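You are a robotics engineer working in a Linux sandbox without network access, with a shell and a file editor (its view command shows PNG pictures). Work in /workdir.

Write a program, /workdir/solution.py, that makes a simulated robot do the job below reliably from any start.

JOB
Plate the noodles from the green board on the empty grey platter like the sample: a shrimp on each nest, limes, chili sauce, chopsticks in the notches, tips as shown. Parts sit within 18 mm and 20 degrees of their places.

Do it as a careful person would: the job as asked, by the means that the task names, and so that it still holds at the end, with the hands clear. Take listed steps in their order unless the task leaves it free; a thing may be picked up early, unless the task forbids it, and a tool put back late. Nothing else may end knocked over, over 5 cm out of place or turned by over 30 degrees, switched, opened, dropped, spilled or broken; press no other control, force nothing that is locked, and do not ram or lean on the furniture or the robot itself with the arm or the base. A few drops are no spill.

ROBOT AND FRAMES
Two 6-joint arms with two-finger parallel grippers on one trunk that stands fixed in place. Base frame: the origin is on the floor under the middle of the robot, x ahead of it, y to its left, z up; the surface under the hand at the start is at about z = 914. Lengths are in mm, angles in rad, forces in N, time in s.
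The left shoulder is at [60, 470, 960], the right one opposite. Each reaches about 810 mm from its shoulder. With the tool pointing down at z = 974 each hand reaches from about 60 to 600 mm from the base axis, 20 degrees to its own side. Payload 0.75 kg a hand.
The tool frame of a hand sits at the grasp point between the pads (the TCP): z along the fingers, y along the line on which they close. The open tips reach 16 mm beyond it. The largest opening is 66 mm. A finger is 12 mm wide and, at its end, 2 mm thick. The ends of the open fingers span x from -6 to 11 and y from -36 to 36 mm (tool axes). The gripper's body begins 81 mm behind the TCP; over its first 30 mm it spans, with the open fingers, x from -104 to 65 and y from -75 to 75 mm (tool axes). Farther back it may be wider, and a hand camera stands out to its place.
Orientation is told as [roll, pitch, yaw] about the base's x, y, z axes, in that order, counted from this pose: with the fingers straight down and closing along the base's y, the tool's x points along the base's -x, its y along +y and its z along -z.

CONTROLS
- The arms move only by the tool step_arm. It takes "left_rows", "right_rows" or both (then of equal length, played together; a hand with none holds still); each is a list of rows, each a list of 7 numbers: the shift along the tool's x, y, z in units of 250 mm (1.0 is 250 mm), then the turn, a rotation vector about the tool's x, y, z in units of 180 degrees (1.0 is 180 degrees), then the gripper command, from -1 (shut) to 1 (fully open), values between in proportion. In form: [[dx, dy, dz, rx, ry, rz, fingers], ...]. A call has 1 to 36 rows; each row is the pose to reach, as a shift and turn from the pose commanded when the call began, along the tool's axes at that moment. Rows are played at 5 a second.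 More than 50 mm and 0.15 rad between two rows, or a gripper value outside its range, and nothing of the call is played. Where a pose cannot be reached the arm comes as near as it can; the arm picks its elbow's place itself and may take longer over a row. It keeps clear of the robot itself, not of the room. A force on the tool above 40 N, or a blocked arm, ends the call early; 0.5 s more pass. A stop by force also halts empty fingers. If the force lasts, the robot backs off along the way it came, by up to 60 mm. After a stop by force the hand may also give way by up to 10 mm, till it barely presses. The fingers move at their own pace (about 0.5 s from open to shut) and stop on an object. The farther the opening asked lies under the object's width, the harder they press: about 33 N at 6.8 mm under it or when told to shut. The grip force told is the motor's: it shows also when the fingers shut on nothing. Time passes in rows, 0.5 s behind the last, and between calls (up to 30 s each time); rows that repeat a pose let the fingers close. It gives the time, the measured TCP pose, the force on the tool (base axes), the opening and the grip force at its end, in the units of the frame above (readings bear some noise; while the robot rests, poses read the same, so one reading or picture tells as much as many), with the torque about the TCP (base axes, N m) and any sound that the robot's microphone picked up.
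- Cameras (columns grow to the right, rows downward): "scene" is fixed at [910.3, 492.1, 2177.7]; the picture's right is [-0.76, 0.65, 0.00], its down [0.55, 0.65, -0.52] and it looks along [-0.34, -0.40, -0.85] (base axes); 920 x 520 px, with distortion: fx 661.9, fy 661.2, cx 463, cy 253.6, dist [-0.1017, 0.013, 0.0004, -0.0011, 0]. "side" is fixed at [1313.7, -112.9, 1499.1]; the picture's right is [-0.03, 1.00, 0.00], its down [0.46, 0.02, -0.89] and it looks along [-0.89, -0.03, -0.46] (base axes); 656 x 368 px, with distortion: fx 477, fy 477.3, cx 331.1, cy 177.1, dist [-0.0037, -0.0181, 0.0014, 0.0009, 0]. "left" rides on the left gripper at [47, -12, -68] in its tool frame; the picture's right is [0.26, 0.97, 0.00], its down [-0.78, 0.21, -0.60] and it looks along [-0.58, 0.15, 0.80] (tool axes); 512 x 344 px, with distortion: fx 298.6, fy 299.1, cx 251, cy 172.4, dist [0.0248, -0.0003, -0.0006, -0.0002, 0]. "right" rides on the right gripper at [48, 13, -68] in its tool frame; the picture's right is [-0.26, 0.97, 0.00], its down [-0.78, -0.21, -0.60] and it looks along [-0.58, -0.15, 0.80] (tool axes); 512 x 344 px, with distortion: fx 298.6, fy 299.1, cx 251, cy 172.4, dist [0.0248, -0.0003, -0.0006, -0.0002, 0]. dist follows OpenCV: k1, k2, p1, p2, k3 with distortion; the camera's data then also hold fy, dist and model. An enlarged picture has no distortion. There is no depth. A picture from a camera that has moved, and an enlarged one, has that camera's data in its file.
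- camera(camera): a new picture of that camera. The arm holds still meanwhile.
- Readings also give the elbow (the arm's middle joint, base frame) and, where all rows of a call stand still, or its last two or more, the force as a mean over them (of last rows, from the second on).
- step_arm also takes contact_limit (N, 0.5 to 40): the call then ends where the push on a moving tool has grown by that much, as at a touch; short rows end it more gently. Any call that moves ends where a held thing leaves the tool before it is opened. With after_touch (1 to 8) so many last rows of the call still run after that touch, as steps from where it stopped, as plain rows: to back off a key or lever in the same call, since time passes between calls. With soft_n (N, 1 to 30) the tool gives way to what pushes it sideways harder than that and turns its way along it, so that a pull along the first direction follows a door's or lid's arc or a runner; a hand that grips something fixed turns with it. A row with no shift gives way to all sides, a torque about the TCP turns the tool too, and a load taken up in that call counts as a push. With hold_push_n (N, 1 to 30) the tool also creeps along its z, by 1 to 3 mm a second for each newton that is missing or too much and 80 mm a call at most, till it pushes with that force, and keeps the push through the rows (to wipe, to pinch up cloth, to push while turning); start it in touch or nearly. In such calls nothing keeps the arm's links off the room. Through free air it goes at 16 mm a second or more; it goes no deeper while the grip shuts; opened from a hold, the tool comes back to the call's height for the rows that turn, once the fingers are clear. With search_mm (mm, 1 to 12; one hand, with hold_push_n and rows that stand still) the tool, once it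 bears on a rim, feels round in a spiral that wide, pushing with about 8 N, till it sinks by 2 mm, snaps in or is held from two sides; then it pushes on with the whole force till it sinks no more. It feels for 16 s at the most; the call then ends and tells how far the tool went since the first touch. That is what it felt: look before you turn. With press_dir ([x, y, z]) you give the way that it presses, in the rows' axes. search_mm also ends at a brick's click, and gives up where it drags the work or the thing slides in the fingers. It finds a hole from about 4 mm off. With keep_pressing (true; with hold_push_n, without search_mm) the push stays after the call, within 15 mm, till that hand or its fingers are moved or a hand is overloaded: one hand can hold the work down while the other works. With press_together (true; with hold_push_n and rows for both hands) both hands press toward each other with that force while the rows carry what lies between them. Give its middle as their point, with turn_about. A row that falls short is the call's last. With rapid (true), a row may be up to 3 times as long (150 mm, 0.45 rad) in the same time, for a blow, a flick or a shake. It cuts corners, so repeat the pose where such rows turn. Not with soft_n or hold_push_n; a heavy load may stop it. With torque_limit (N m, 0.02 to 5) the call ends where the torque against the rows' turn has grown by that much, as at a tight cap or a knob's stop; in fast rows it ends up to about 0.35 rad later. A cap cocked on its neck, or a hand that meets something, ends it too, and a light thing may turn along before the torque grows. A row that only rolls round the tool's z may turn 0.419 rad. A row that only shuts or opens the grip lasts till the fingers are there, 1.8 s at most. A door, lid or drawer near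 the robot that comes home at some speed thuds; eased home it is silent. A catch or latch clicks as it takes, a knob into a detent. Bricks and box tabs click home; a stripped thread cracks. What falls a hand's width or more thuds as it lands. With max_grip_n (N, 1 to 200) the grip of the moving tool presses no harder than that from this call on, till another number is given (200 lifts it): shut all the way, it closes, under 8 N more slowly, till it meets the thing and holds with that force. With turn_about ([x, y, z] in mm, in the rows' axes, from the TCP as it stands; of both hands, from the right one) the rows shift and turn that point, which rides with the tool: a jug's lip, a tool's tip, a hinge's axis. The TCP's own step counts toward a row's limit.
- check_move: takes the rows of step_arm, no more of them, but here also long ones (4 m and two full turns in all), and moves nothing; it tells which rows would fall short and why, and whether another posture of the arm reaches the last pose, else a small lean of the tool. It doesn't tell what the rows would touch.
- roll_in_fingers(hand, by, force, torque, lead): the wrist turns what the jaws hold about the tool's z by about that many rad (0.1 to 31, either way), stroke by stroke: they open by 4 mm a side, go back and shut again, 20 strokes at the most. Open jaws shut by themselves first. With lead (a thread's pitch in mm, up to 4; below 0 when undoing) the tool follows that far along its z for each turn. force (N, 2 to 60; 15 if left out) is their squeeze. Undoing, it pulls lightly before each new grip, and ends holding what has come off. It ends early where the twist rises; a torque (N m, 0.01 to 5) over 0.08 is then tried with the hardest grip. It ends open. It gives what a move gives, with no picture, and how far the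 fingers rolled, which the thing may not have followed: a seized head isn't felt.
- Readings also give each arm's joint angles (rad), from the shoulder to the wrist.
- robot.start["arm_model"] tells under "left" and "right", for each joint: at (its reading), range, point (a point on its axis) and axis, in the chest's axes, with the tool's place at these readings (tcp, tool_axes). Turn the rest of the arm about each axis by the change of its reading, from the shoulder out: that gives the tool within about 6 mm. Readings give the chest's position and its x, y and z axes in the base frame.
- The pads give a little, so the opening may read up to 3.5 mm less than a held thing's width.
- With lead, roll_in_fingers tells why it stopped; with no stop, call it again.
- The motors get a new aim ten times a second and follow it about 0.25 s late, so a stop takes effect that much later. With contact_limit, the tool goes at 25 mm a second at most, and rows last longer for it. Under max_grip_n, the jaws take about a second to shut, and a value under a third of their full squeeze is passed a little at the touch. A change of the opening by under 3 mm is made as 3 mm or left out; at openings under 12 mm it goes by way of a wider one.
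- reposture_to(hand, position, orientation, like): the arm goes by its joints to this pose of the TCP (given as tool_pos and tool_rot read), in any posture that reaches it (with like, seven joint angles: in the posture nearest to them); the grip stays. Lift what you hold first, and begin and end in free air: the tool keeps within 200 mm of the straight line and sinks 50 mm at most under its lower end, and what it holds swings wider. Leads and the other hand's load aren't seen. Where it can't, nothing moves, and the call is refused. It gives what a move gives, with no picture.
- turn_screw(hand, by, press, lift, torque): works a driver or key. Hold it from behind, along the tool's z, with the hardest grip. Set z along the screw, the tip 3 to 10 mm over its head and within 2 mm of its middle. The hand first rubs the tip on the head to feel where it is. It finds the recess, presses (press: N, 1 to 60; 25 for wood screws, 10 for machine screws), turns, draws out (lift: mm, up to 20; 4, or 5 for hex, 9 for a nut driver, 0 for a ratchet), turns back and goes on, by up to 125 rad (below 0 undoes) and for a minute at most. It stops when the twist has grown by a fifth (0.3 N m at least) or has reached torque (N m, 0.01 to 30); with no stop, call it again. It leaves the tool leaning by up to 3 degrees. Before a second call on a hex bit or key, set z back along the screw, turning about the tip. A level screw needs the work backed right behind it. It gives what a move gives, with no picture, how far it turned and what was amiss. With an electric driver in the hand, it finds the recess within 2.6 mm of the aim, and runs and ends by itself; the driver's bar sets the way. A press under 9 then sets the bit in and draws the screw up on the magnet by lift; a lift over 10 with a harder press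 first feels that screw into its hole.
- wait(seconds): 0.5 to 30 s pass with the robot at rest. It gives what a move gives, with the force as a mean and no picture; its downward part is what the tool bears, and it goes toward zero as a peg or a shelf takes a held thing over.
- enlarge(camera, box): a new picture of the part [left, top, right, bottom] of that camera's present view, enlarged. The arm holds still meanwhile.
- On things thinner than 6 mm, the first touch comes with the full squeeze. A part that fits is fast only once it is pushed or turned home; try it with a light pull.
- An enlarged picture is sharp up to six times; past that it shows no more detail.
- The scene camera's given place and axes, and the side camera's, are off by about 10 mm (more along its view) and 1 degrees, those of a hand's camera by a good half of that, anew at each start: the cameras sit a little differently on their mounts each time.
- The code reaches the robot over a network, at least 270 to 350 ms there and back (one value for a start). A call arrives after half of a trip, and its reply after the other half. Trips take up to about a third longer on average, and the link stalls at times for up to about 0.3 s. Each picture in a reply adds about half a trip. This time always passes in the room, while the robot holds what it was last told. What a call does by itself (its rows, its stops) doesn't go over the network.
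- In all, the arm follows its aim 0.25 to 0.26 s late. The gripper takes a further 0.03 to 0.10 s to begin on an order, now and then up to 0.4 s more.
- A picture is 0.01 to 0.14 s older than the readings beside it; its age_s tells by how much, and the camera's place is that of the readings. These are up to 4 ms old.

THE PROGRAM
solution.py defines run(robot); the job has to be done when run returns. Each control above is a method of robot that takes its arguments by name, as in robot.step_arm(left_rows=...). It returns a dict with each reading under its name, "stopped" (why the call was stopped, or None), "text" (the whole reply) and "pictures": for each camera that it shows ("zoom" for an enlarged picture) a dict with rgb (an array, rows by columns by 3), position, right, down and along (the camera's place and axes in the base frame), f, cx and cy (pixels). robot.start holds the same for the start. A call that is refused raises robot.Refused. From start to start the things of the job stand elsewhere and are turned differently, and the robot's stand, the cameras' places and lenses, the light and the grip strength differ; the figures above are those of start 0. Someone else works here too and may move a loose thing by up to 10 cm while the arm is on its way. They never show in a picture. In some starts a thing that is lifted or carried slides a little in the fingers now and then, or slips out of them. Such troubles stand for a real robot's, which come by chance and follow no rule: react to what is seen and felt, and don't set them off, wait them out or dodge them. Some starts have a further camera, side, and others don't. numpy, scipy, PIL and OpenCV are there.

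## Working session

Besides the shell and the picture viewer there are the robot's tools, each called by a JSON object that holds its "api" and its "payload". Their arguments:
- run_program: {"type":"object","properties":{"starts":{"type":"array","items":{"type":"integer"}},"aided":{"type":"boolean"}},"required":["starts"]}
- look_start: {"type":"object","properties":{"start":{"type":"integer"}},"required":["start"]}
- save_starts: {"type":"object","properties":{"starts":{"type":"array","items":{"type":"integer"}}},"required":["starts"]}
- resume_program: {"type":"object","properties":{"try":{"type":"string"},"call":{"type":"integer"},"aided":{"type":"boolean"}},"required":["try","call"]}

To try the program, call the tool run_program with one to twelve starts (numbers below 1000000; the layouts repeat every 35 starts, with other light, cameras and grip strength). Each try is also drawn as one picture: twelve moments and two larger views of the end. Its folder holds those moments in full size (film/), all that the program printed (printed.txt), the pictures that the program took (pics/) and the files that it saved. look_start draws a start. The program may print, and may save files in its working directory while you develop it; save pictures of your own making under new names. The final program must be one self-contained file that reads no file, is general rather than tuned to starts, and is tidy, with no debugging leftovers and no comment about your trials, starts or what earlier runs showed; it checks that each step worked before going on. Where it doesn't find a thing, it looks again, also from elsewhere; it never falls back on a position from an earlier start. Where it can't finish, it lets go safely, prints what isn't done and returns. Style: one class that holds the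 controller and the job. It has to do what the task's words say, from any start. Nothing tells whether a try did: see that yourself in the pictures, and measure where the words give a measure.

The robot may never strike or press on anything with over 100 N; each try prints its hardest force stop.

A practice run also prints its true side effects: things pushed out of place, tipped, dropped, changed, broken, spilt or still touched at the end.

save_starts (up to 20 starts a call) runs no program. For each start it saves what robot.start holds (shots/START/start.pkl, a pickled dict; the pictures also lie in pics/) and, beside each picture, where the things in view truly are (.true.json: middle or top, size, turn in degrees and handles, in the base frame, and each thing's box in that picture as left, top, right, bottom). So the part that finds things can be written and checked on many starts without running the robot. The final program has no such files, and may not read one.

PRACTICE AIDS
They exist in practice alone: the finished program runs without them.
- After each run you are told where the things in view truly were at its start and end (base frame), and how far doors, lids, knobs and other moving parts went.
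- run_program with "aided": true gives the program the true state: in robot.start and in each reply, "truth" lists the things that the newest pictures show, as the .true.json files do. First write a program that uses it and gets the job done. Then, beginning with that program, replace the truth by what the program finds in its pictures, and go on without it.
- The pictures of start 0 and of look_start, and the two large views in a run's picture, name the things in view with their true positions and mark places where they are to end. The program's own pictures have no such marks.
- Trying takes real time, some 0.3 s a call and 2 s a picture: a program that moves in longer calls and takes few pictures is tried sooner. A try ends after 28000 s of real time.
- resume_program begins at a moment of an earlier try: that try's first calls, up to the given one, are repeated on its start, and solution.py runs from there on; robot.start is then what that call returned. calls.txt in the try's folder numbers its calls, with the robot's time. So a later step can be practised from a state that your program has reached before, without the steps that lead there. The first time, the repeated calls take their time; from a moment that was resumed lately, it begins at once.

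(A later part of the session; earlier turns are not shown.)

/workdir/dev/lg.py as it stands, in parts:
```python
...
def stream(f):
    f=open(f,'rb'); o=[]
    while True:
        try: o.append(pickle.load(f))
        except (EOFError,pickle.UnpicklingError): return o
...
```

{"api": "run_program", "payload": {"starts": [0,1,2,3,4,5,7,8,10,12], "aided": true}}

```text
start 0: the program ran to its end; ended at 1339 s after 625 calls; force stops 0; side effects: none; picture: runs/019_start0/film.png
truly, at the start (base frame, mm): oblong platter middle [468.0, -164.0, 923.0], turned -11.0 degrees; noodle nest middle [518.0, 300.0, 939.0], turned -86.0 degrees; noodle nest middle [525.0, 213.0, 939.0], turned -86.0 degrees; noodle nest middle [486.0, 90.0, 939.0], turned -163.0 degrees; jumbo shrimp middle [396.0, 380.0, 921.0], turned 164.0 degrees; jumbo shrimp middle [303.0, 92.0, 921.0], turned -119.0 degrees; jumbo shrimp middle [440.0, 256.0, 931.0], turned 55.0 degrees; lime wedge middle [562.0, 35.0, 934.0], turned -87.0 degrees; lime wedge middle [497.0, 376.0, 930.0], turned -40.0 degrees; chili sauce dish middle [406.0, 20.0, 935.0], turned 81.0 degrees; red chopstick middle [391.0, 220.0, 942.0], turned -176.0 degrees; red chopstick middle [355.0, 218.0, 942.0], turned -176.0 degrees; garnish board middle [449.0, 190.0, 926.0], turned -86.0 degrees
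truly, at the end (base frame, mm): oblong platter middle [468.0, -164.0, 923.0], turned -11.0 degrees; noodle nest middle [518.0, 299.0, 939.0], turned -85.0 degrees; noodle nest middle [525.0, 212.0, 939.0], turned -85.0 degrees; noodle nest middle [487.0, 89.0, 939.0], turned -163.0 degrees; jumbo shrimp middle [407.0, 401.0, 921.0], turned -144.0 degrees; jumbo shrimp middle [303.0, 92.0, 921.0], turned -119.0 degrees; jumbo shrimp middle [442.0, 257.0, 931.0], turned 17.0 degrees; lime wedge middle [552.0, 1.0, 928.0], turned -125.0 degrees; lime wedge middle [497.0, 376.0, 930.0], turned -40.0 degrees; chili sauce dish middle [406.0, 19.0, 935.0], turned 81.0 degrees; red chopstick middle [391.0, 219.0, 942.0], turned -175.0 degrees; red chopstick middle [355.0, 216.0, 942.0], turned -175.0 degrees; garnish board middle [449.0, 188.0, 926.0], turned -85.0 degrees; sample dish middle [445.0, -540.0, 966.0], turned -88.0 degrees

start 1: the program ran to its end; ended at 1322 s after 607 calls; force stops 0; side effects: none; picture: runs/019_start1/film.png
truly, at the start (base frame, mm): oblong platter middle [465.0, -167.0, 923.0], turned -85.0 degrees; noodle nest middle [534.0, 338.0, 939.0], turned 132.0 degrees; noodle nest middle [553.0, 239.0, 939.0], turned 165.0 degrees; noodle nest middle [523.0, 128.0, 939.0], turned -94.0 degrees; jumbo shrimp middle [452.0, 347.0, 931.0], turned 96.0 degrees; jumbo shrimp middle [458.0, 264.0, 931.0], turned 68.0 degrees; jumbo shrimp middle [450.0, 154.0, 931.0], turned -142.0 degrees; lime wedge middle [553.0, 32.0, 934.0], turned 174.0 degrees; lime wedge middle [308.0, 144.0, 931.0], turned -126.0 degrees; chili sauce dish middle [389.0, 54.0, 935.0], turned 27.0 degrees; red chopstick middle [398.0,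 243.0, 942.0], turned 176.0 degrees; red chopstick middle [362.0, 246.0, 942.0], turned 176.0 degrees; garnish board middle [450.0, 204.0, 926.0], turned -94.0 degrees
truly, at the end (base frame, mm): oblong platter middle [465.0, -167.0, 923.0], turned -85.0 degrees; noodle nest middle [535.0, 339.0, 939.0], turned 133.0 degrees; noodle nest middle [556.0, 240.0, 939.0], turned 166.0 degrees; noodle nest middle [511.0, 163.0, 939.0], turned -93.0 degrees; jumbo shrimp middle [453.0, 349.0, 931.0], turned 149.0 degrees; jumbo shrimp middle [461.0, 264.0, 931.0], turned 67.0 degrees; jumbo shrimp middle [454.0, 154.0, 931.0], turned -141.0 degrees; lime wedge middle [562.0, 43.0, 934.0], turned -177.0 degrees; lime wedge middle [306.0, 104.0, 931.0], turned -32.0 degrees; chili sauce dish middle [394.0, 53.0, 935.0], turned 27.0 degrees; red chopstick middle [400.0, 242.0, 942.0], turned 177.0 degrees; red chopstick middle [364.0, 244.0, 942.0], turned 177.0 degrees; garnish board middle [454.0, 204.0, 926.0], turned -93.0 degrees; sample dish middle [426.0, -531.0, 966.0], turned -91.0 degrees; vegetable mixing bowl middle [868.0, 400.0, 966.0], turned -90.0 degrees

start 2: the program ran to its end; ended at 1306 s after 571 calls; force stops 0; side effects: none; picture: runs/019_start2/film.png
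truly, at the start (base frame, mm): oblong platter middle [472.0, -132.0, 923.0], turned -91.0 degrees; noodle nest middle [618.0, 347.0, 939.0], turned 116.0 degrees; noodle nest middle [613.0, 252.0, 939.0], turned -114.0 degrees; noodle nest middle [586.0, 162.0, 939.0], turned -90.0 degrees; jumbo shrimp middle [509.0, 344.0, 931.0], turned -90.0 degrees; jumbo shrimp middle [509.0, 269.0, 931.0], turned -20.0 degrees; jumbo shrimp middle [509.0, 194.0, 931.0], turned 50.0 degrees; lime wedge middle [614.0, 64.0, 934.0], turned 104.0 degrees; lime wedge middle [508.0, 110.0, 934.0], turned 0.0 degrees; chili sauce dish middle [421.0, 93.0, 935.0], turned 150.0 degrees; red chopstick middle [454.0, 269.0, 942.0], turned 180.0 degrees; red chopstick middle [418.0, 269.0, 942.0], turned 180.0 degrees; garnish board middle [509.0, 234.0, 926.0], turned -90.0 degrees
truly, at the end (base frame, mm): oblong platter middle [472.0, -132.0, 923.0], turned -91.0 degrees; noodle nest middle [622.0, 349.0, 939.0], turned 120.0 degrees; noodle nest middle [622.0, 253.0, 939.0], turned -110.0 degrees; noodle nest middle [600.0, 162.0, 939.0], turned -87.0 degrees; jumbo shrimp middle [518.0, 338.0, 931.0], turned -34.0 degrees; jumbo shrimp middle [520.0, 264.0, 931.0], turned -15.0 degrees; jumbo shrimp middle [520.0, 189.0, 931.0], turned 53.0 degrees; lime wedge middle [632.0, 65.0, 934.0], turned 107.0 degrees; lime wedge middle [536.0, 47.0, 929.0], turned 4.0 degrees; chili sauce dish middle [437.0, 84.0, 935.0], turned 153.0 degrees; red chopstick middle [462.0, 261.0, 942.0], turned -177.0 degrees; red chopstick middle [426.0, 259.0, 942.0], turned -177.0 degrees; garnish board middle [520.0, 229.0, 926.0], turned -87.0 degrees; sample dish middle [532.0, -517.0, 966.0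], turned -70.0 degrees; vegetable mixing bowl middle [918.0, 450.0, 966.0], turned -90.0 degrees

start 3: the program ran to its end; ended at 1331 s after 607 calls; force stops 0; side effects: none; picture: runs/019_start3/film.png
truly, at the start (base frame, mm): oblong platter middle [405.0, -68.0, 923.0], turned -77.0 degrees; noodle nest middle [547.0, 462.0, 939.0], turned 3.0 degrees; noodle nest middle [578.0, 337.0, 936.0], turned 92.0 degrees; noodle nest middle [523.0, 248.0, 939.0], turned -88.0 degrees; jumbo shrimp middle [437.0, 426.0, 931.0], turned -88.0 degrees; jumbo shrimp middle [498.0, 349.0, 931.0], turned 109.0 degrees; jumbo shrimp middle [444.0, 276.0, 931.0], turned 52.0 degrees; lime wedge middle [506.0, 136.0, 929.0], turned 7.0 degrees; lime wedge middle [283.0, 438.0, 919.0], turned -91.0 degrees; chili sauce dish middle [580.0, 138.0, 931.0], turned 159.0 degrees; red chopstick middle [385.0, 348.0, 942.0], turned -178.0 degrees; red chopstick middle [349.0, 347.0, 942.0], turned -178.0 degrees; sample dish middle [466.0, -463.0, 966.0], turned -78.0 degrees; garnish board middle [442.0, 316.0, 926.0], turned -88.0 degrees
truly, at the end (base frame, mm): oblong platter middle [405.0, -68.0, 923.0], turned -77.0 degrees; noodle nest middle [553.0, 462.0, 939.0], turned 2.0 degrees; noodle nest middle [583.0, 336.0, 936.0], turned 91.0 degrees; noodle nest middle [525.0, 249.0, 939.0], turned -89.0 degrees; jumbo shrimp middle [444.0, 426.0, 931.0], turned -66.0 degrees; jumbo shrimp middle [502.0, 350.0, 931.0], turned 108.0 degrees; jumbo shrimp middle [446.0, 278.0, 931.0], turned 51.0 degrees; lime wedge middle [523.0, 50.0, 924.0], turned -3.0 degrees; lime wedge middle [308.0, 449.0, 923.0], turned -84.0 degrees; chili sauce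 dish middle [581.0, 136.0, 931.0], turned 159.0 degrees; red chopstick middle [390.0, 352.0, 942.0], turned -179.0 degrees; red chopstick middle [354.0, 351.0, 942.0], turned -179.0 degrees; garnish board middle [446.0, 318.0, 926.0], turned -89.0 degrees; burner cap middle [870.0, 198.0, 929.0], turned -90.0 degrees; sample dish middle [466.0, -463.0, 966.0], turned -78.0 degrees; oval serving platter middle [932.0, -86.0, 996.0], turned -97.0 degrees

start 4: the program ran to its end; ended at 1308 s after 576 calls; force stops 0; side effects: none; picture: runs/019_start4/film.png
truly, at the start (base frame, mm): oblong platter middle [468.0, -219.0, 923.0], turned -11.0 degrees; noodle nest middle [577.0, 284.0, 939.0], turned 68.0 degrees; noodle nest middle [554.0, 208.0, 939.0], turned -98.0 degrees; noodle nest middle [542.0, 121.0, 939.0], turned -98.0 degrees; jumbo shrimp middle [490.0, 311.0, 931.0], turned -98.0 degrees; jumbo shrimp middle [479.0, 237.0, 931.0], turned -28.0 degrees; jumbo shrimp middle [469.0, 163.0, 931.0], turned 42.0 degrees; lime wedge middle [531.0, 11.0, 930.0], turned -15.0 degrees; lime wedge middle [459.0, 20.0, 924.0], turned -15.0 degrees; chili sauce dish middle [358.0, 83.0, 935.0], turned 147.0 degrees; red chopstick middle [425.0, 245.0, 942.0], turned 172.0 degrees; red chopstick middle [389.0, 250.0, 942.0], turned 172.0 degrees; garnish board middle [474.0, 202.0, 926.0], turned -98.0 degrees
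truly, at the end (base frame, mm): oblong platter middle [468.0, -219.0, 923.0], turned -11.0 degrees; noodle nest middle [577.0, 284.0, 939.0], turned 68.0 degrees; noodle nest middle [554.0, 208.0, 939.0], turned -98.0 degrees; noodle nest middle [541.0, 121.0, 939.0], turned -98.0 degrees; jumbo shrimp middle [492.0, 312.0, 931.0], turned -51.0 degrees; jumbo shrimp middle [483.0, 234.0, 931.0], turned -17.0 degrees; jumbo shrimp middle [471.0, 162.0, 931.0], turned 42.0 degrees; lime wedge middle [531.0, 11.0, 930.0], turned -14.0 degrees; lime wedge middle [454.0, 11.0, 924.0], turned -42.0 degrees; chili sauce dish middle [358.0, 83.0, 935.0], turned 147.0 degrees; red chopstick middle [425.0, 245.0, 942.0], turned 172.0 degrees; red chopstick middle [389.0, 250.0, 942.0], turned 172.0 degrees; garnish board middle [474.0, 202.0, 926.0], turned -98.0 degrees; sample dish middle [459.0, -560.0, 966.0], turned -111.0 degrees; cabbage shred middle [848.0, 382.0, 921.0]; vegetable mixing bowl middle [868.0, 400.0, 966.0], turned -90.0 degrees

start 5: the program ran to its end; ended at 1305 s after 628 calls; force stops 0; side effects: none; picture: runs/019_start5/film.png
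truly, at the start (base frame, mm): oblong platter middle [464.0, -143.0, 923.0], turned 31.0 degrees; noodle nest middle [560.0, 360.0, 939.0], turned 73.0 degrees; noodle nest middle [541.0, 226.0, 939.0], turned -96.0 degrees; noodle nest middle [532.0, 138.0, 939.0], turned -96.0 degrees; jumbo shrimp middle [463.0, 158.0, 931.0], turned 39.0 degrees; jumbo shrimp middle [466.0, 252.0, 931.0], turned -26.0 degrees; jumbo shrimp middle [500.0, 65.0, 931.0], turned 38.0 degrees; lime wedge middle [581.0, 58.0, 932.0], turned 117.0 degrees; lime wedge middle [314.0, 155.0, 931.0], turned -149.0 degrees; chili sauce dish middle [417.0, 86.0, 935.0], turned -96.0 degrees; red chopstick middle [411.0, 258.0, 942.0], turned 174.0 degrees; red chopstick middle [375.0, 262.0, 942.0], turned 174.0 degrees; garnish board middle [462.0, 217.0, 926.0], turned -96.0 degrees
truly, at the end (base frame, mm): oblong platter middle [464.0, -143.0, 923.0], turned 31.0 degrees; noodle nest middle [568.0, 363.0, 939.0], turned 73.0 degrees; noodle nest middle [549.0, 229.0, 939.0], turned -96.0 degrees; noodle nest middle [540.0, 142.0, 939.0], turned -95.0 degrees; jumbo shrimp middle [470.0, 160.0, 931.0], turned 39.0 degrees; jumbo shrimp middle [468.0, 255.0, 931.0], turned 17.0 degrees; jumbo shrimp middle [508.0, 68.0, 931.0], turned 38.0 degrees; lime wedge middle [591.0, 62.0, 931.0], turned 104.0 degrees; lime wedge middle [300.0, 179.0, 924.0], turned -177.0 degrees; chili sauce dish middle [425.0, 89.0, 935.0], turned -96.0 degrees; red chopstick middle [419.0, 261.0, 942.0], turned 175.0 degrees; red chopstick middle [383.0, 265.0, 942.0], turned 174.0 degrees; garnish board middle [472.0, 221.0, 926.0], turned -96.0 degrees; sample dish middle [465.0, -567.0, 966.0], turned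 -89.0 degrees

start 7: the program ran to its end; ended at 1309 s after 593 calls; force stops 0; side effects: sd shrimp1 on the floor; picture: runs/019_start7/film.png
truly, at the start (base frame, mm): oblong platter middle [456.0, -43.0, 923.0], turned -7.0 degrees; noodle nest middle [553.0, 465.0, 939.0], turned -97.0 degrees; noodle nest middle [521.0, 375.0, 939.0], turned -121.0 degrees; noodle nest middle [585.0, 278.0, 937.0], turned 114.0 degrees; jumbo shrimp middle [322.0, 425.0, 921.0], turned -113.0 degrees; jumbo shrimp middle [293.0, 238.0, 921.0], turned -96.0 degrees; jumbo shrimp middle [317.0, 342.0, 927.0], turned -36.0 degrees; lime wedge middle [545.0, 201.0, 934.0], turned -130.0 degrees; lime wedge middle [466.0, 314.0, 934.0], turned -9.0 degrees; chili sauce dish middle [419.0, 197.0, 933.0], turned 52.0 degrees; red chopstick middle [413.0, 411.0, 942.0], turned 173.0 degrees; red chopstick middle [377.0, 415.0, 942.0], turned 173.0 degrees; garnish board middle [464.0, 370.0, 926.0], turned -97.0 degrees; sample dish middle [497.0, -434.0, 966.0], turned -104.0 degrees
truly, at the end (base frame, mm): oblong platter middle [456.0, -43.0, 923.0], turned -7.0 degrees; noodle nest middle [559.0, 464.0, 939.0], turned -96.0 degrees; noodle nest middle [472.0, 413.0, 939.0], turned -122.0 degrees; noodle nest middle [596.0, 278.0, 937.0], turned 116.0 degrees; jumbo shrimp middle [323.0, 425.0, 921.0], turned -105.0 degrees; jumbo shrimp middle [-244.0, 1185.0, 6.0], turned 147.0 degrees; jumbo shrimp middle [317.0, 342.0, 927.0], turned -36.0 degrees; lime wedge middle [556.0, 200.0, 934.0], turned -130.0 degrees; lime wedge middle [469.0, 315.0, 934.0], turned -29.0 degrees; chili sauce dish middle [423.0, 191.0, 932.0], turned 48.0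 degrees; red chopstick middle [419.0, 408.0, 942.0], turned 174.0 degrees; red chopstick middle [383.0, 412.0, 942.0], turned 174.0 degrees; garnish board middle [471.0, 368.0, 926.0], turned -96.0 degrees; burner cap middle [870.0, 248.0, 929.0], turned -90.0 degrees; sample dish middle [497.0, -434.0, 966.0], turned -104.0 degrees; vegetable mixing bowl middle [868.0, 550.0, 966.0], turned -90.0 degrees

start 8: the program ran to its end; ended at 1304 s after 562 calls; force stops 0; side effects: none; picture: runs/019_start8/film.png
truly, at the start (base frame, mm): oblong platter middle [486.0, -209.0, 923.0], turned 10.0 degrees; noodle nest middle [500.0, 329.0, 939.0], turned -82.0 degrees; noodle nest middle [556.0, 259.0, 939.0], turned 105.0 degrees; noodle nest middle [524.0, 154.0, 939.0], turned -82.0 degrees; jumbo shrimp middle [421.0, 352.0, 931.0], turned 99.0 degrees; jumbo shrimp middle [432.0, 249.0, 931.0], turned -12.0 degrees; jumbo shrimp middle [333.0, 79.0, 931.0], turned -80.0 degrees; lime wedge middle [559.0, 348.0, 929.0], turned -85.0 degrees; lime wedge middle [523.0, 75.0, 934.0], turned -153.0 degrees; chili sauce dish middle [407.0, 93.0, 935.0], turned 93.0 degrees; red chopstick middle [378.0, 241.0, 942.0], turned -172.0 degrees; red chopstick middle [342.0, 236.0, 942.0], turned -172.0 degrees
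truly, at the end (base frame, mm): oblong platter middle [486.0, -209.0, 923.0], turned 10.0 degrees; noodle nest middle [500.0, 329.0, 939.0], turned -82.0 degrees; noodle nest middle [557.0, 259.0, 939.0], turned 105.0 degrees; noodle nest middle [525.0, 162.0, 939.0], turned -83.0 degrees; jumbo shrimp middle [423.0, 353.0, 931.0], turned 123.0 degrees; jumbo shrimp middle [434.0, 249.0, 931.0], turned -11.0 degrees; jumbo shrimp middle [334.0, 79.0, 931.0], turned -80.0 degrees; lime wedge middle [559.0, 348.0, 929.0], turned -85.0 degrees; lime wedge middle [515.0, 98.0, 934.0], turned -141.0 degrees; chili sauce dish middle [407.0, 92.0, 935.0], turned 93.0 degrees; red chopstick middle [378.0, 241.0, 942.0], turned -172.0 degrees; red chopstick middle [343.0, 236.0, 942.0], turned -172.0 degrees; garnish board middle [438.0, 214.0, 926.0], turned -82.0 degrees; sample dish middle [468.0, -551.0, 966.0], turned -86.0 degrees

start 10: the program ran to its end; ended at 1301 s after 582 calls; force stops 0; side effects: none; picture: runs/019_start10/film.png
truly, at the start (base frame, mm): oblong platter middle [454.0, -139.0, 923.0], turned -6.0 degrees; noodle nest middle [555.0, 282.0, 939.0], turned -25.0 degrees; noodle nest middle [528.0, 200.0, 939.0], turned -90.0 degrees; noodle nest middle [527.0, 112.0, 939.0], turned -90.0 degrees; jumbo shrimp middle [489.0, 370.0, 924.0], turned 165.0 degrees; jumbo shrimp middle [448.0, 187.0, 931.0], turned -167.0 degrees; jumbo shrimp middle [309.0, 84.0, 926.0], turned -166.0 degrees; lime wedge middle [568.0, 34.0, 934.0], turned 125.0 degrees; lime wedge middle [451.0, 81.0, 934.0], turned -24.0 degrees; chili sauce dish middle [379.0, 59.0, 935.0], turned -90.0 degrees; red chopstick middle [395.0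, 219.0, 942.0], turned 180.0 degrees; red chopstick middle [359.0, 219.0, 942.0], turned 180.0 degrees; sample dish middle [518.0, -487.0, 966.0], turned -75.0 degrees; garnish board middle [450.0, 183.0, 926.0], turned -90.0 degrees
truly, at the end (base frame, mm): oblong platter middle [454.0, -139.0, 923.0], turned -6.0 degrees; noodle nest middle [557.0, 279.0, 939.0], turned -24.0 degrees; noodle nest middle [529.0, 197.0, 939.0], turned -90.0 degrees; noodle nest middle [529.0, 109.0, 939.0], turned -90.0 degrees; jumbo shrimp middle [491.0, 376.0, 921.0], turned 160.0 degrees; jumbo shrimp middle [447.0, 181.0, 931.0], turned -157.0 degrees; jumbo shrimp middle [308.0, 84.0, 926.0], turned -166.0 degrees; lime wedge middle [570.0, 32.0, 934.0], turned 126.0 degrees; lime wedge middle [452.0, 81.0, 934.0], turned -44.0 degrees; chili sauce dish middle [381.0, 56.0, 935.0], turned -90.0 degrees; red chopstick middle [396.0, 216.0, 942.0], turned 180.0 degrees; red chopstick middle [360.0, 216.0, 942.0], turned 180.0 degrees; garnish board middle [451.0, 180.0, 926.0], turned -90.0 degrees; sample dish middle [518.0, -487.0, 966.0], turned -75.0 degrees; burner cap middle [870.0, 98.0, 929.0], turned -90.0 degrees

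start 12: the program ran to its end; ended at 1329 s after 613 calls; force stops 0; side effects: none; picture: runs/019_start12/film.png
truly, at the start (base frame, mm): oblong platter middle [496.0, -69.0, 923.0], turned 21.0 degrees; noodle nest middle [532.0, 464.0, 935.0], turned 143.0 degrees; noodle nest middle [487.0, 295.0, 939.0], turned -85.0 degrees; noodle nest middle [553.0, 209.0, 936.0], turned -66.0 degrees; jumbo shrimp middle [431.0, 459.0, 924.0], turned 144.0 degrees; jumbo shrimp middle [408.0, 307.0, 931.0], turned -15.0 degrees; jumbo shrimp middle [407.0, 203.0, 931.0], turned -88.0 degrees; lime wedge middle [505.0, 128.0, 934.0], turned 143.0 degrees; lime wedge middle [421.0, 149.0, 934.0], turned 5.0 degrees; chili sauce dish middle [351.0, 142.0, 935.0], turned -85.0 degrees; red chopstick middle [353.0, 303.0, 942.0], turned -175.0 degrees; red chopstick middle [318.0, 300.0, 942.0], turned -175.0 degrees; garnish board middle [411.0, 272.0, 926.0], turned -85.0 degrees; sample dish middle [466.0, -397.0, 966.0], turned -91.0 degrees
truly, at the end (base frame, mm): oblong platter middle [496.0, -69.0, 923.0], turned 21.0 degrees; noodle nest middle [534.0, 464.0, 935.0], turned 145.0 degrees; noodle nest middle [489.0, 293.0, 939.0], turned -85.0 degrees; noodle nest middle [557.0, 208.0, 935.0], turned -64.0 degrees; jumbo shrimp middle [431.0, 458.0, 924.0], turned 143.0 degrees; jumbo shrimp middle [412.0, 308.0, 931.0], turned 9.0 degrees; jumbo shrimp middle [411.0, 200.0, 931.0], turned -87.0 degrees; lime wedge middle [507.0, 123.0, 934.0], turned 160.0 degrees; lime wedge middle [455.0, 166.0, 934.0], turned 37.0 degrees; chili sauce dish middle [351.0, 140.0, 935.0], turned -86.0 degrees; red chopstick middle [355.0, 300.0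, 942.0], turned -176.0 degrees; red chopstick middle [319.0, 298.0, 942.0], turned -176.0 degrees; garnish board middle [413.0, 269.0, 926.0], turned -85.0 degrees; burner cap middle [870.0, 198.0, 929.0], turned -90.0 degrees; sample dish middle [466.0, -397.0, 966.0], turned -91.0 degrees
```

```bash
cd /workdir/dev && cat > y3.py <<'E'
import sys,glob,collections; from lg import stream
import numpy as np
R=[]
for d in sum([glob.glob(f'/workdir/runs/{a}*') for a in sys.argv[1:]],[]):
    for r in stream(d+'/trials.pkl'): r['start']=int(d.split('start')[1]); R.append(r)
def table(R,key,name):
    G=collections.defaultdict(list)
    for r in R: G[key(r)].append(r['res'])
    print(' ',name,' | '.join(f"{k}: {v.count(2)}/{v.count(1)}/{v.count(0)}" for k,v in sorted(G.items())))
for name,S in(('cross',[r for r in R if r['kind']=='lime' and r['bearing']==0]),('long',[r for r in R if r['kind']=='lime' and r['bearing']]),('shrimp',[r for r in R if r['kind']=='shrimp'])):
    if not S: continue
    print(name,len(S),'(ok/late drop/early drop)')
    for k in('start','sway','tilt','over','force','dy','bearing','depth','clear'):
        if k in S[0] and len({r[k] for r in S})>1: table(S,lambda r:r[k],k)
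    table(S,lambda r:int(round(r['cl'])),'cl'); table(S,lambda r:int(round(r['t1'])),'t1'); table(S,lambda r:int(round(r['f'])),'f')
E
python3 y3.py 019; grep -n -B12 -A3 "LOST shrimp" ../runs/019_start7/dbg.txt | cut -c1-210 | head -50
```

```text
cross 124 (ok/late drop/early drop)
  start 0: 0/0/4 | 1: 2/0/3 | 2: 0/1/0 | 3: 5/1/8 | 4: 1/0/3 | 5: 17/0/7 | 7: 14/0/6 | 8: 8/1/2 | 10: 19/0/1 | 12: 20/0/1
  sway -14: 19/0/10 | -10: 16/0/5 | -6: 33/1/5 | -2: 18/2/15
  tilt -40: 11/0/8 | -24: 8/1/5 | -8: 13/0/7 | 0: 7/0/7 | 8: 6/1/3 | 24: 13/0/3 | 40: 28/1/2
  over 1.5: 46/2/22 | 4.0: 40/1/13
  force 4.5: 27/1/21 | 6.5: 32/0/9 | 9.0: 27/2/5
  cl -1: 0/0/1 | 0: 15/0/1 | 1: 49/3/23 | 2: 20/0/8 | 3: 2/0/0 | 4: 0/0/2
  t1 -7: 1/0/0 | -6: 5/0/1 | -5: 11/0/1 | -4: 9/0/7 | -3: 15/1/5 | -2: 19/0/6 | -1: 23/1/9 | 0: 3/0/6 | 1: 0/1/0
  f 0: 0/0/2 | 3: 3/0/3 | 4: 13/1/11 | 5: 16/0/6 | 6: 26/1/7 | 7: 19/0/2 | 8: 8/0/2 | 9: 1/1/0 | 11: 0/0/1 | 19: 0/0/1
long 76 (ok/late drop/early drop)
  start 0: 1/0/1 | 1: 5/1/4 | 2: 1/1/3 | 3: 3/3/2 | 5: 2/1/7 | 7: 8/3/2 | 8: 4/0/4 | 10: 6/0/4 | 12: 5/0/5
  tilt -40: 10/3/4 | -24: 8/0/7 | -8: 4/1/2 | 0: 7/1/1 | 8: 3/0/8 | 24: 2/3/8 | 40: 1/1/2
  over 1.5: 21/4/15 | 4.0: 14/5/17
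  force 4.5: 13/3/7 | 6.5: 10/5/13 | 9.0: 12/1/12
  dy -2.5: 13/4/10 | 0.0: 12/0/5 | 2.5: 10/5/17
  cl -3: 0/0/1 | -2: 0/0/2 | -1: 0/0/2 | 0: 2/1/6 | 1: 20/6/15 | 2: 13/2/5 | 3: 0/0/1
  t1 -7: 0/0/1 | -6: 1/1/1 | -5: 1/0/3 | -4: 7/1/0 | -3: 5/3/3 | -2: 4/2/3 | -1: 13/2/15 | 0: 4/0/6
  f 0: 0/0/7 | 2: 1/0/2 | 3: 3/3/6 | 4: 7/2/4 | 5: 5/2/4 | 6: 8/2/2 | 7: 5/0/4 | 8: 6/0/0 | 13: 0/0/1 | 14: 0/0/1 | 18: 0/0/1
shrimp 188 (ok/late drop/early drop)
  start 0: 21/0/9 | 1: 23/0/0 | 2: 27/0/0 | 3: 17/0/1 | 4: 26/1/1 | 5: 11/0/1 | 7: 8/1/1 | 8: 17/0/1 | 10: 10/0/1 | 12: 11/0/0
  tilt -32: 38/0/2 | -16: 32/2/2 | 0: 41/0/3 | 16: 42/0/2 | 32: 18/0/6
  force 4.0: 95/0/6 | 5.5: 76/2/9
  bearing 0: 25/1/0 | 30: 33/0/8 | 73: 24/0/5 | 88: 28/0/0 | 101: 29/1/0 | 117: 32/0/2
  depth 3: 94/0/8 | 7: 77/2/7
  cl 0: 0/0/1 | 1: 12/1/2 | 2: 44/1/3 | 3: 43/0/3 | 4: 20/0/4 | 5: 30/0/0 | 6: 17/0/1 | 7: 5/0/0 | 8: 0/0/1
  t1 -8: 0/0/1 | -4: 0/0/2 | -3: 1/0/3 | -2: 4/0/0 | -1: 72/1/3 | 0: 87/1/6 | 1: 7/0/0
  f 0: 0/0/2 | 2: 2/0/1 | 3: 28/0/2 | 4: 76/0/5 | 5: 34/1/2 | 6: 30/1/0 | 7: 1/0/0 | 26: 0/0/3
579-[456 1002s]    move l 6 to [308.39 243.36 933.53] err [0.41 0.22 1.29] 0.3 F [-0.7, 1.2, 3.6] w 26.4 0.4   
580-[457 1004s]    fingers 0 -> 18.7 5.5 
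581-[458 1006s]    move l 3 to [307.89 242.67 943.22] err [ 0.2   0.1  -1.68] 0.3 F [-0.1, 0.0, -3.8] w 18.7 5.1   
582-[459 1013s]    move l 24 to [307.89 242.67 950.22] err [0.01 0.1  0.23] 0.2 F [-2.0, 1.3, -0.8] w 18.0 4.1   
583-[460 1013s]   held shrimp shift(tool) [-2.05  1.42 -0.3 ] turn [-0.86  2.55 -0.28] m0.97 e0.81 err [-0.59  3.3   1.43] yaw -5 tilt 2/5
584-[460 1013s]   see left p9 b10 
585-[461 1016s]    move l 4 to [308.21 243.07 934.72] err [0.12 0.29 0.97] 0.4 F [1.0, -0.7, 2.8] w 18.0 2.8   
586-TRIAL {'kind': 'shrimp', 'site': (-8.7, 9.8, 1), 'bearing': 30, 'sway': 0, 'tilt': np.int64(-16), 'depth': np.int64(7), 'clear': 2, 'opening': 27.5, 'width': 15.5, 'force': np.float64(4.0), 'hand': 'left', 
587-[462 1017s]    fingers 27.5 -> 27.1 0.0 
588-[463 1019s]    move l 10 to [302.43 255.46 982.94] err [-0.83 -0.45 -1.22] 0.2 F [1.0, -0.2, -3.5] w 27.1 0.1   
589-[464 1019s]   see left p9 b7  
590-        NEW shrimp [311.58 220.47 924.86] m0.85 e0.16 err [ 20.3  -20.8  -43.14] yaw 28 tilt 20/0 
591:        LOST shrimp [298.4  235.75 921.62] m0.22
592-[465 1027s]    move l 42 to [ 250.  700. 1140.] err [0.41 1.19 0.13] 0.3 F [-2.6, -2.0, -3.5] w 27.1 0.1   
593-[466 1027s]   see scene p4 b9 WRONG
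594-[469 1027s]   see scene p9 b9  
595-        upd nest [598.09 274.16 937.14] by 8.7/3 m0.81 e0.93 err [ 0.21 -0.54  0.14] yaw 0 tilt 24/23 
596-        upd dish [426.25 187.3  934.32] by 11.6/11 m0.85 e0.75 err [ 1.73 -2.1   2.32] yaw 0 tilt 17/22
597-[470 1027s]   see scene p9 b10  
598-        upd nest [561.22 462.89 939.  ] by 3.8/0 m0.90 e0.99 err [-0.37  0.91 -0.  ] yaw 0 tilt 0/0 
599-        upd shrimp [322.24 342.33 921.62] by 7.9/18 m1.04 e0.48 err [ 2.13  2.4  -5.38] yaw -8 tilt 0/20 
600-        upd shrimp [328.18 421.33 921.62] by 4.5/17 m0.98 e0.44 err [ 1.76 -1.57  0.62] yaw -1 tilt 0/0 
601:        LOST shrimp [311.44 220.24 924.86] m-0.66
602-[471 1027s]   see scene p10 b10 
603-[472 1027s]   see scene p10 b10 
604-[473 1027s]   see scene p9 b9 
```

```bash
cd /workdir/dev && cat > y4.py <<'E'
import sys; A=sys.argv[2:]; sys.argv=sys.argv[:2]
import io,contextlib
with contextlib.redirect_stdout(io.StringIO()): from y3 import *
for r in sorted(R,key=lambda r:(r['start'],r['n'])):
    if eval(' '.join(A),{},r): print(r['start'],r['n'],f"b{r['bearing']} sw{r['sway']} ti{r['tilt']} ov{r.get('over')} dy{r.get('dy')} F{r['force']}/{r['f']} fl{r['floor']:.0f} cl{r['cl']:.1f} e{r['e'][0]:.1f},{r['e'][1]:.1f} t{r['t0']:.1f},{r['t1']:.1f},{r['t2']:.1f}".replace(' dyNone',''),*r['ws'],['EARLY','LATE','ok'][r['res']])
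E
python3 y4.py 019 "kind=='lime' and bearing==0 and start in(0,1,2,3,4,8)"
```

```text
0 74 b0 sw-10 ti-40 ov4.0 F4.5/5.1 fl934 cl1.5 e0.6,1.0 t0.3,-3.2,-2.0 19.4 0.0 EARLY
0 89 b0 sw-14 ti-40 ov1.5 F4.5/4.1 fl934 cl0.9 e-1.0,0.9 t-0.3,-2.4,-1.5 19.1 13.9 EARLY
0 102 b0 sw-6 ti-40 ov1.5 F6.5/10.8 fl934 cl4.1 e0.3,1.7 t1.1,-0.4,0.0 15.4 0.0 EARLY
0 199 b0 sw-2 ti-40 ov4.0 F6.5/5.6 fl934 cl1.0 e-0.6,-0.2 t-0.6,-2.7,-2.6 21.2 9.3 EARLY
1 77 b0 sw-6 ti-40 ov1.5 F9.0/7.7 fl934 cl1.8 e0.7,-0.4 t-0.1,-0.4,-0.2 18.7 0.0 EARLY
1 156 b0 sw-2 ti40 ov1.5 F4.5/3.8 fl934 cl2.1 e-0.4,0.5 t0.4,-0.1,-0.6 22.6 22.6 22.6 ok
1 253 b0 sw-6 ti0 ov4.0 F4.5/3.6 fl934 cl0.8 e1.0,0.2 t-0.9,-4.3,-2.2 21.4 12.5 EARLY
1 287 b0 sw-2 ti40 ov1.5 F9.0/6.0 fl934 cl1.7 e-1.2,0.1 t0.8,-1.0,-0.1 21.4 20.3 20.3 ok
1 308 b0 sw-2 ti40 ov1.5 F4.5/4.0 fl934 cl1.9 e-0.2,-0.6 t1.1,-0.4,-0.3 21.4 0.0 EARLY
2 197 b0 sw-6 ti-24 ov1.5 F4.5/4.5 fl934 cl1.2 e-0.1,-0.3 t-0.8,-2.9,-1.5 20.7 16.2 0.0 LATE
3 76 b0 sw-6 ti-24 ov1.5 F9.0/7.1 fl924 cl1.0 e-1.2,-0.9 t-0.4,-1.7,-1.1 14.5 14.5 14.5 ok
3 108 b0 sw-6 ti-40 ov4.0 F9.0/5.9 fl923 cl0.7 e-1.1,-1.5 t-0.3,-2.2,-1.6 15.5 0.0 EARLY
3 135 b0 sw-2 ti24 ov1.5 F9.0/8.3 fl924 cl0.8 e0.2,-1.8 t-0.1,-0.8,-2.4 14.1 0.0 EARLY
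3 150 b0 sw-2 ti8 ov4.0 F9.0/5.5 fl923 cl1.0 e-0.1,-1.5 t-0.1,-1.4,-1.3 15.6 14.5 0.7 LATE
3 349 b0 sw-10 ti8 ov4.0 F6.5/4.2 fl929 cl1.1 e0.8,-0.1 t-0.8,-5.2,-3.2 21.9 21.2 21.2 ok
3 366 b0 sw-14 ti8 ov1.5 F4.5/5.9 fl928 cl1.4 e0.9,0.8 t-0.6,-6.2,-6.0 3.6 3.6 EARLY
3 376 b0 sw-10 ti8 ov4.0 F6.5/19.3 fl924 cl1.6 e1.4,-0.2 t1.1,-1.6,-0.5 0.0 0.0 EARLY
3 386 b0 sw-6 ti0 ov1.5 F6.5/6.5 fl924 cl1.4 e0.5,-0.2 t-0.2,-0.8,0.3 0.0 0.0 EARLY
3 407 b0 sw-6 ti-40 ov1.5 F6.5/6.3 fl924 cl1.5 e-0.0,-1.3 t-0.1,-1.4,-1.2 20.4 20.4 20.4 ok
3 540 b0 sw-6 ti-24 ov4.0 F9.0/6.6 fl924 cl1.1 e-0.7,-1.3 t-0.4,-4.8,-4.2 20.6 20.6 20.6 ok
3 553 b0 sw-14 ti0 ov1.5 F4.5/3.4 fl924 cl3.8 e0.7,-0.2 t-1.4,-4.1,-1.6 15.6 0.0 EARLY
3 574 b0 sw-14 ti-40 ov4.0 F4.5/5.7 fl924 cl1.3 e0.4,-2.1 t0.0,-2.9,-1.8 19.2 8.8 EARLY
3 586 b0 sw-14 ti-40 ov1.5 F4.5/4.2 fl924 cl1.3 e0.0,-1.4 t-0.7,-2.1,-1.2 19.4 10.4 EARLY
3 599 b0 sw-10 ti-8 ov4.0 F9.0/7.1 fl924 cl0.9 e0.2,-0.6 t-1.0,-5.6,-5.6 19.7 18.9 18.9 ok
4 51 b0 sw-2 ti-8 ov4.0 F4.5/0.4 fl924 cl0.7 e0.2,-0.1 t1.3,-1.8,-1.7 0.0 0.0 EARLY
4 60 b0 sw-2 ti-24 ov1.5 F9.0/0.3 fl924 cl1.6 e0.4,0.0 t0.5,-0.5,0.1 0.4 0.4 EARLY
4 72 b0 sw-6 ti-40 ov1.5 F9.0/6.9 fl924 cl2.7 e0.7,-0.9 t0.1,-1.2,-1.2 11.7 11.7 11.3 ok
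4 198 b0 sw-14 ti-24 ov4.0 F4.5/4.9 fl924 cl-0.5 e0.2,-0.3 t1.2,-3.3,-2.0 14.8 0.0 EARLY
8 103 b0 sw-6 ti40 ov1.5 F9.0/7.3 fl934 cl1.6 e0.5,0.1 t-0.3,-1.7,-1.7 20.4 20.0 20.0 ok
8 129 b0 sw-6 ti40 ov4.0 F6.5/3.9 fl934 cl1.1 e0.1,0.6 t0.6,-1.0,-0.8 20.4 20.0 20.0 ok
8 159 b0 sw-2 ti40 ov1.5 F9.0/7.9 fl934 cl0.9 e0.6,0.1 t0.4,-2.3,-3.1 20.7 19.6 19.6 ok
8 260 b0 sw-6 ti40 ov4.0 F6.5/4.1 fl934 cl1.0 e0.3,1.2 t-1.0,-3.8,-1.9 20.7 20.4 20.4 ok
8 285 b0 sw-2 ti24 ov4.0 F9.0/6.7 fl934 cl0.6 e-0.6,-0.3 t-0.7,-0.7,-0.3 18.9 0.0 EARLY
8 300 b0 sw-10 ti40 ov1.5 F9.0/8.1 fl934 cl0.9 e-0.1,-0.0 t1.1,-0.5,-0.2 18.9 18.5 18.5 ok
8 314 b0 sw-6 ti24 ov1.5 F4.5/3.0 fl934 cl0.8 e-0.0,-0.2 t0.6,-0.7,-0.5 20.0 19.2 19.2 ok
8 329 b0 sw-10 ti40 ov1.5 F6.5/5.2 fl934 cl1.1 e-0.4,0.5 t-0.1,-1.0,-2.0 20.0 20.0 20.0 ok
8 343 b0 sw-2 ti40 ov4.0 F4.5/4.4 fl934 cl1.4 e0.8,0.8 t0.4,-4.1,-3.6 21.8 0.0 EARLY
8 356 b0 sw-2 ti40 ov4.0 F9.0/7.9 fl934 cl0.7 e-0.3,0.1 t-0.4,-0.9,-1.5 18.1 16.3 16.3 ok
8 457 b0 sw-2 ti40 ov1.5 F9.0/8.9 fl934 cl0.9 e0.6,0.4 t-0.6,0.5,-2.4 18.9 6.7 0.0 LATE
```

```bash
cd /workdir && ls runs/019_start4/v0[4-7]* runs/019_start3/v0[5-9]* runs/019_start0/v0[5-9]* | tr '\n' ' '; awk '/^\[41 /,/^\[76 /' runs/019_start4/dbg.txt | grep -v -e TRIAL -e 'NEW [nsd]' | cut -c1-170 | head -50; cat dev/mont.py
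```

```text
runs/019_start0/v053.jpg runs/019_start0/v057.jpg runs/019_start0/v059.jpg runs/019_start0/v068.jpg runs/019_start0/v070.jpg runs/019_start0/v079.jpg runs/019_start0/v081.jpg runs/019_start0/v082.jpg runs/019_start0/v084.jpg runs/019_start0/v094.jpg runs/019_start0/v096.jpg runs/019_start0/v097.jpg runs/019_start0/v099.jpg runs/019_start3/v054.jpg runs/019_start3/v058.jpg runs/019_start3/v060.jpg runs/019_start3/v070.jpg runs/019_start3/v072.jpg runs/019_start3/v080.jpg runs/019_start3/v084.jpg runs/019_start3/v086.jpg runs/019_start3/v097.jpg runs/019_start3/v099.jpg runs/019_start4/v040.jpg runs/019_start4/v041.jpg runs/019_start4/v042.jpg runs/019_start4/v043.jpg runs/019_start4/v046.jpg runs/019_start4/v055.jpg runs/019_start4/v057.jpg runs/019_start4/v064.jpg runs/019_start4/v066.jpg runs/019_start4/v068.jpg runs/019_start4/v076.jpg [41 109s]   see scene b10  
[42 109s]   see scene p10 b10 
[43 109s]   see scene p10 b10  
[45 142s]    move l 36 to [442.05  28.67 989.57] err [ 1.9  -1.53  3.14] 0.3 F [-5.2, 7.2, -2.5] w 33.1 0.0   
[46 142s]   see left p9 b9  
        upd lime [456.51  18.38 924.4 ] by 0.9/0 m0.73 e0.85 err [-0.68 -0.9   0.4 ] yaw 0 tilt 0/0
[47 144s]    move l 8 to [445.64  25.91 977.69] err [-1.02  0.91  0.49] 0.2 F [1.3, -1.5, 1.6] w 33.1 0.0   
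[48 146s]    move l 6 to [452.03  21.17 944.07] err [-0.25  0.97  2.21] 0.2 F [-0.7, 0.4, 1.0] w 33.1 0.0   
[49 147s]    move l 6 to [452.03  21.17 944.07] err [ 0.45  0.6  -2.84] 0.3 F [3.8, -5.6, 8.3] w 33.1 0.1   
[50 148s]    move l 6 to [452.03  21.17 944.07] err [-0.05  0.38  0.8 ] 0.2 F [-6.3, 6.7, -2.2] w 33.1 0.0   
[51 150s]    move l 3 to [452.03  21.17 938.07] err [ 0.17 -0.19  3.45] 0.4 F [7.4, -9.0, 2.8] w 33.1 0.5   
[52 153s]    fingers 0 -> 0.0 0.4 
[53 154s]    fingers 33 -> 33.1 0.0 
[54 156s]    move l 10 to [441.78  27.94 999.91] err [ 0.67  0.05 -0.23] 0.3 F [0.4, -0.6, -3.1] w 33.1 0.1   
[55 156s]   see left p10 b10  
        upd lime [457.05  16.86 924.4 ] by 1.6/4 m0.69 e0.79 err [-1.13 -0.4   0.4 ] yaw 1 tilt 0/0
[56 159s]    move l 36 to [430.85  28.79 985.22] err [-1.36  0.97 -1.75] 0.2 F [0.9, -1.1, 1.1] w 33.1 0.0   
[57 159s]   see left b10  
        upd lime [457.09  16.59 924.4 ] by 0.3/0 m0.76 e0.82 err [-1.03 -0.62  0.4 ] yaw 1 tilt 0/0
[58 161s]    move l 8 to [435.41  26.64 974.27] err [-1.58  0.61  0.31] 0.4 F [-3.2, 4.1, 0.0] w 33.1 0.0   
[59 163s]    move l 6 to [448.92  20.88 943.4 ] err [0.65 0.39 0.22] 0.4 F [-3.5, 5.0, -0.6] w 33.1 0.1   
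[60 164s]    move l 3 to [448.92  20.88 939.9 ] err [ 0.41 -0.1   1.85] 0.3 F [5.0, -5.8, 0.8] w 33.1 0.0   
[61 168s]    fingers 0 -> 0.4 0.3 stopped in row 2 (left hand): the held thing left the tool; 
[62 169s]    fingers 33 -> 33.5 0.1 
[63 171s]    move l 10 to [429.04  29.36 994.08] err [ 2.03 -1.37 16.18] 2.2 F [3.4, -2.0, -0.6] w 33.5 0.0   
[64 171s]   see left p10 b10  
        upd lime [460.87  13.26 924.4 ] by 5.0/16 m0.78 e0.81 err [-0.21  0.09  0.4 ] yaw 1 tilt 0/0
[65 180s]    move l 36 to [450.32  39.25 989.54] err [-1.6   1.22 -1.79] 0.6 F [0.9, -1.5, 1.6] w 33.5 0.1   
[66 180s]   see left p10 b8  
        upd lime [461.23  13.9  924.4 ] by 0.7/0 m0.70 e0.63 err [0.15 0.39 0.4 ] yaw 0 tilt 0/0
[67 183s]    move l 36 to [432.78  41.25 980.96] err [ 0.13 -2.23 -2.06] 0.3 F [1.1, -1.2, 1.3] w 33.5 0.1   
[68 183s]   see left p10 b8  
        upd lime [461.5   13.89 924.4 ] by 0.3/1 m0.75 e0.76 err [0.37 0.38 0.4 ] yaw 1 tilt 0/0
[69 185s]    move l 8 to [438.58  35.78 971.82] err [-1.08  0.64  0.57] 0.7 F [-2.8, 4.5, -0.2] w 33.5 0.1   
[70 187s]    move l 6 to [456.16  20.46 946.39] err [-1.03  1.16  0.78] 0.2 F [-2.8, 4.9, 1.0] w 33.5 0.1   
[71 188s]    move l 6 to [456.16  20.46 946.39] err [0.   0.4  0.26] 0.3 F [-2.5, 4.6, 0.0] w 33.5 0.1   
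[72 189s]    move l 3 to [456.16  20.46 942.89] err [ 0.1  -1.19  1.28] 0.3 F [0.2, -0.9, 2.3] w 33.5 0.0   
[73 192s]    fingers 0 -> 11.7 6.9 
[74 193s]    move l 3 to [455.67  19.18 952.18] err [-0.82  0.52 -1.48] 0.3 F [0.9, -0.1, -2.6] w 11.7 7.0   
[75 201s]    move l 24 to [455.67  19.18 959.18] err [ 0.64 -1.98 -1.22] 0.5 F [-2.5, 4.1, -0.3] w 11.3 6.5   
[76 201s]   held lime shift(tool) [-0.   -2.4   3.07] turn [-2.53  0.95  1.69] m0.77 e0.76 err [ 1.68 -0.96 -2.1 ] yaw -0 tilt 3/0
import cv2,sys,numpy as np
def mont(ims,cols,w=None,labels=None):
    ims=[cv2.imread(i) if isinstance(i,str) else i for i in ims]
    if w: ims=[cv2.resize(i,(w,int(i.shape[0]*w/i.shape[1])),interpolation=cv2.INTER_AREA) for i in ims]
    H=max(i.shape[0] for i in ims); W=max(i.shape[1] for i in ims)
    rows=(len(ims)+cols-1)//cols; o=np.zeros((rows*H,cols*W,3),np.uint8)
    for k,i in enumerate(ims):
        y,x=k//cols*H,k%cols*W; o[y:y+i.shape[0],x:x+i.shape[1]]=i
        if labels: cv2.putText(o,str(labels[k]),(x+4,y+14),0,0.45,(0,255,0),1)
    return o
if __name__=='__main__':
    out,cols,w=sys.argv[1],int(sys.argv[2]),int(sys.argv[3]); fs=sys.argv[4:]
    cv2.imwrite(out,mont(fs,cols,w or None,[f.split('/')[-1][:-4] for f in fs]))
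```

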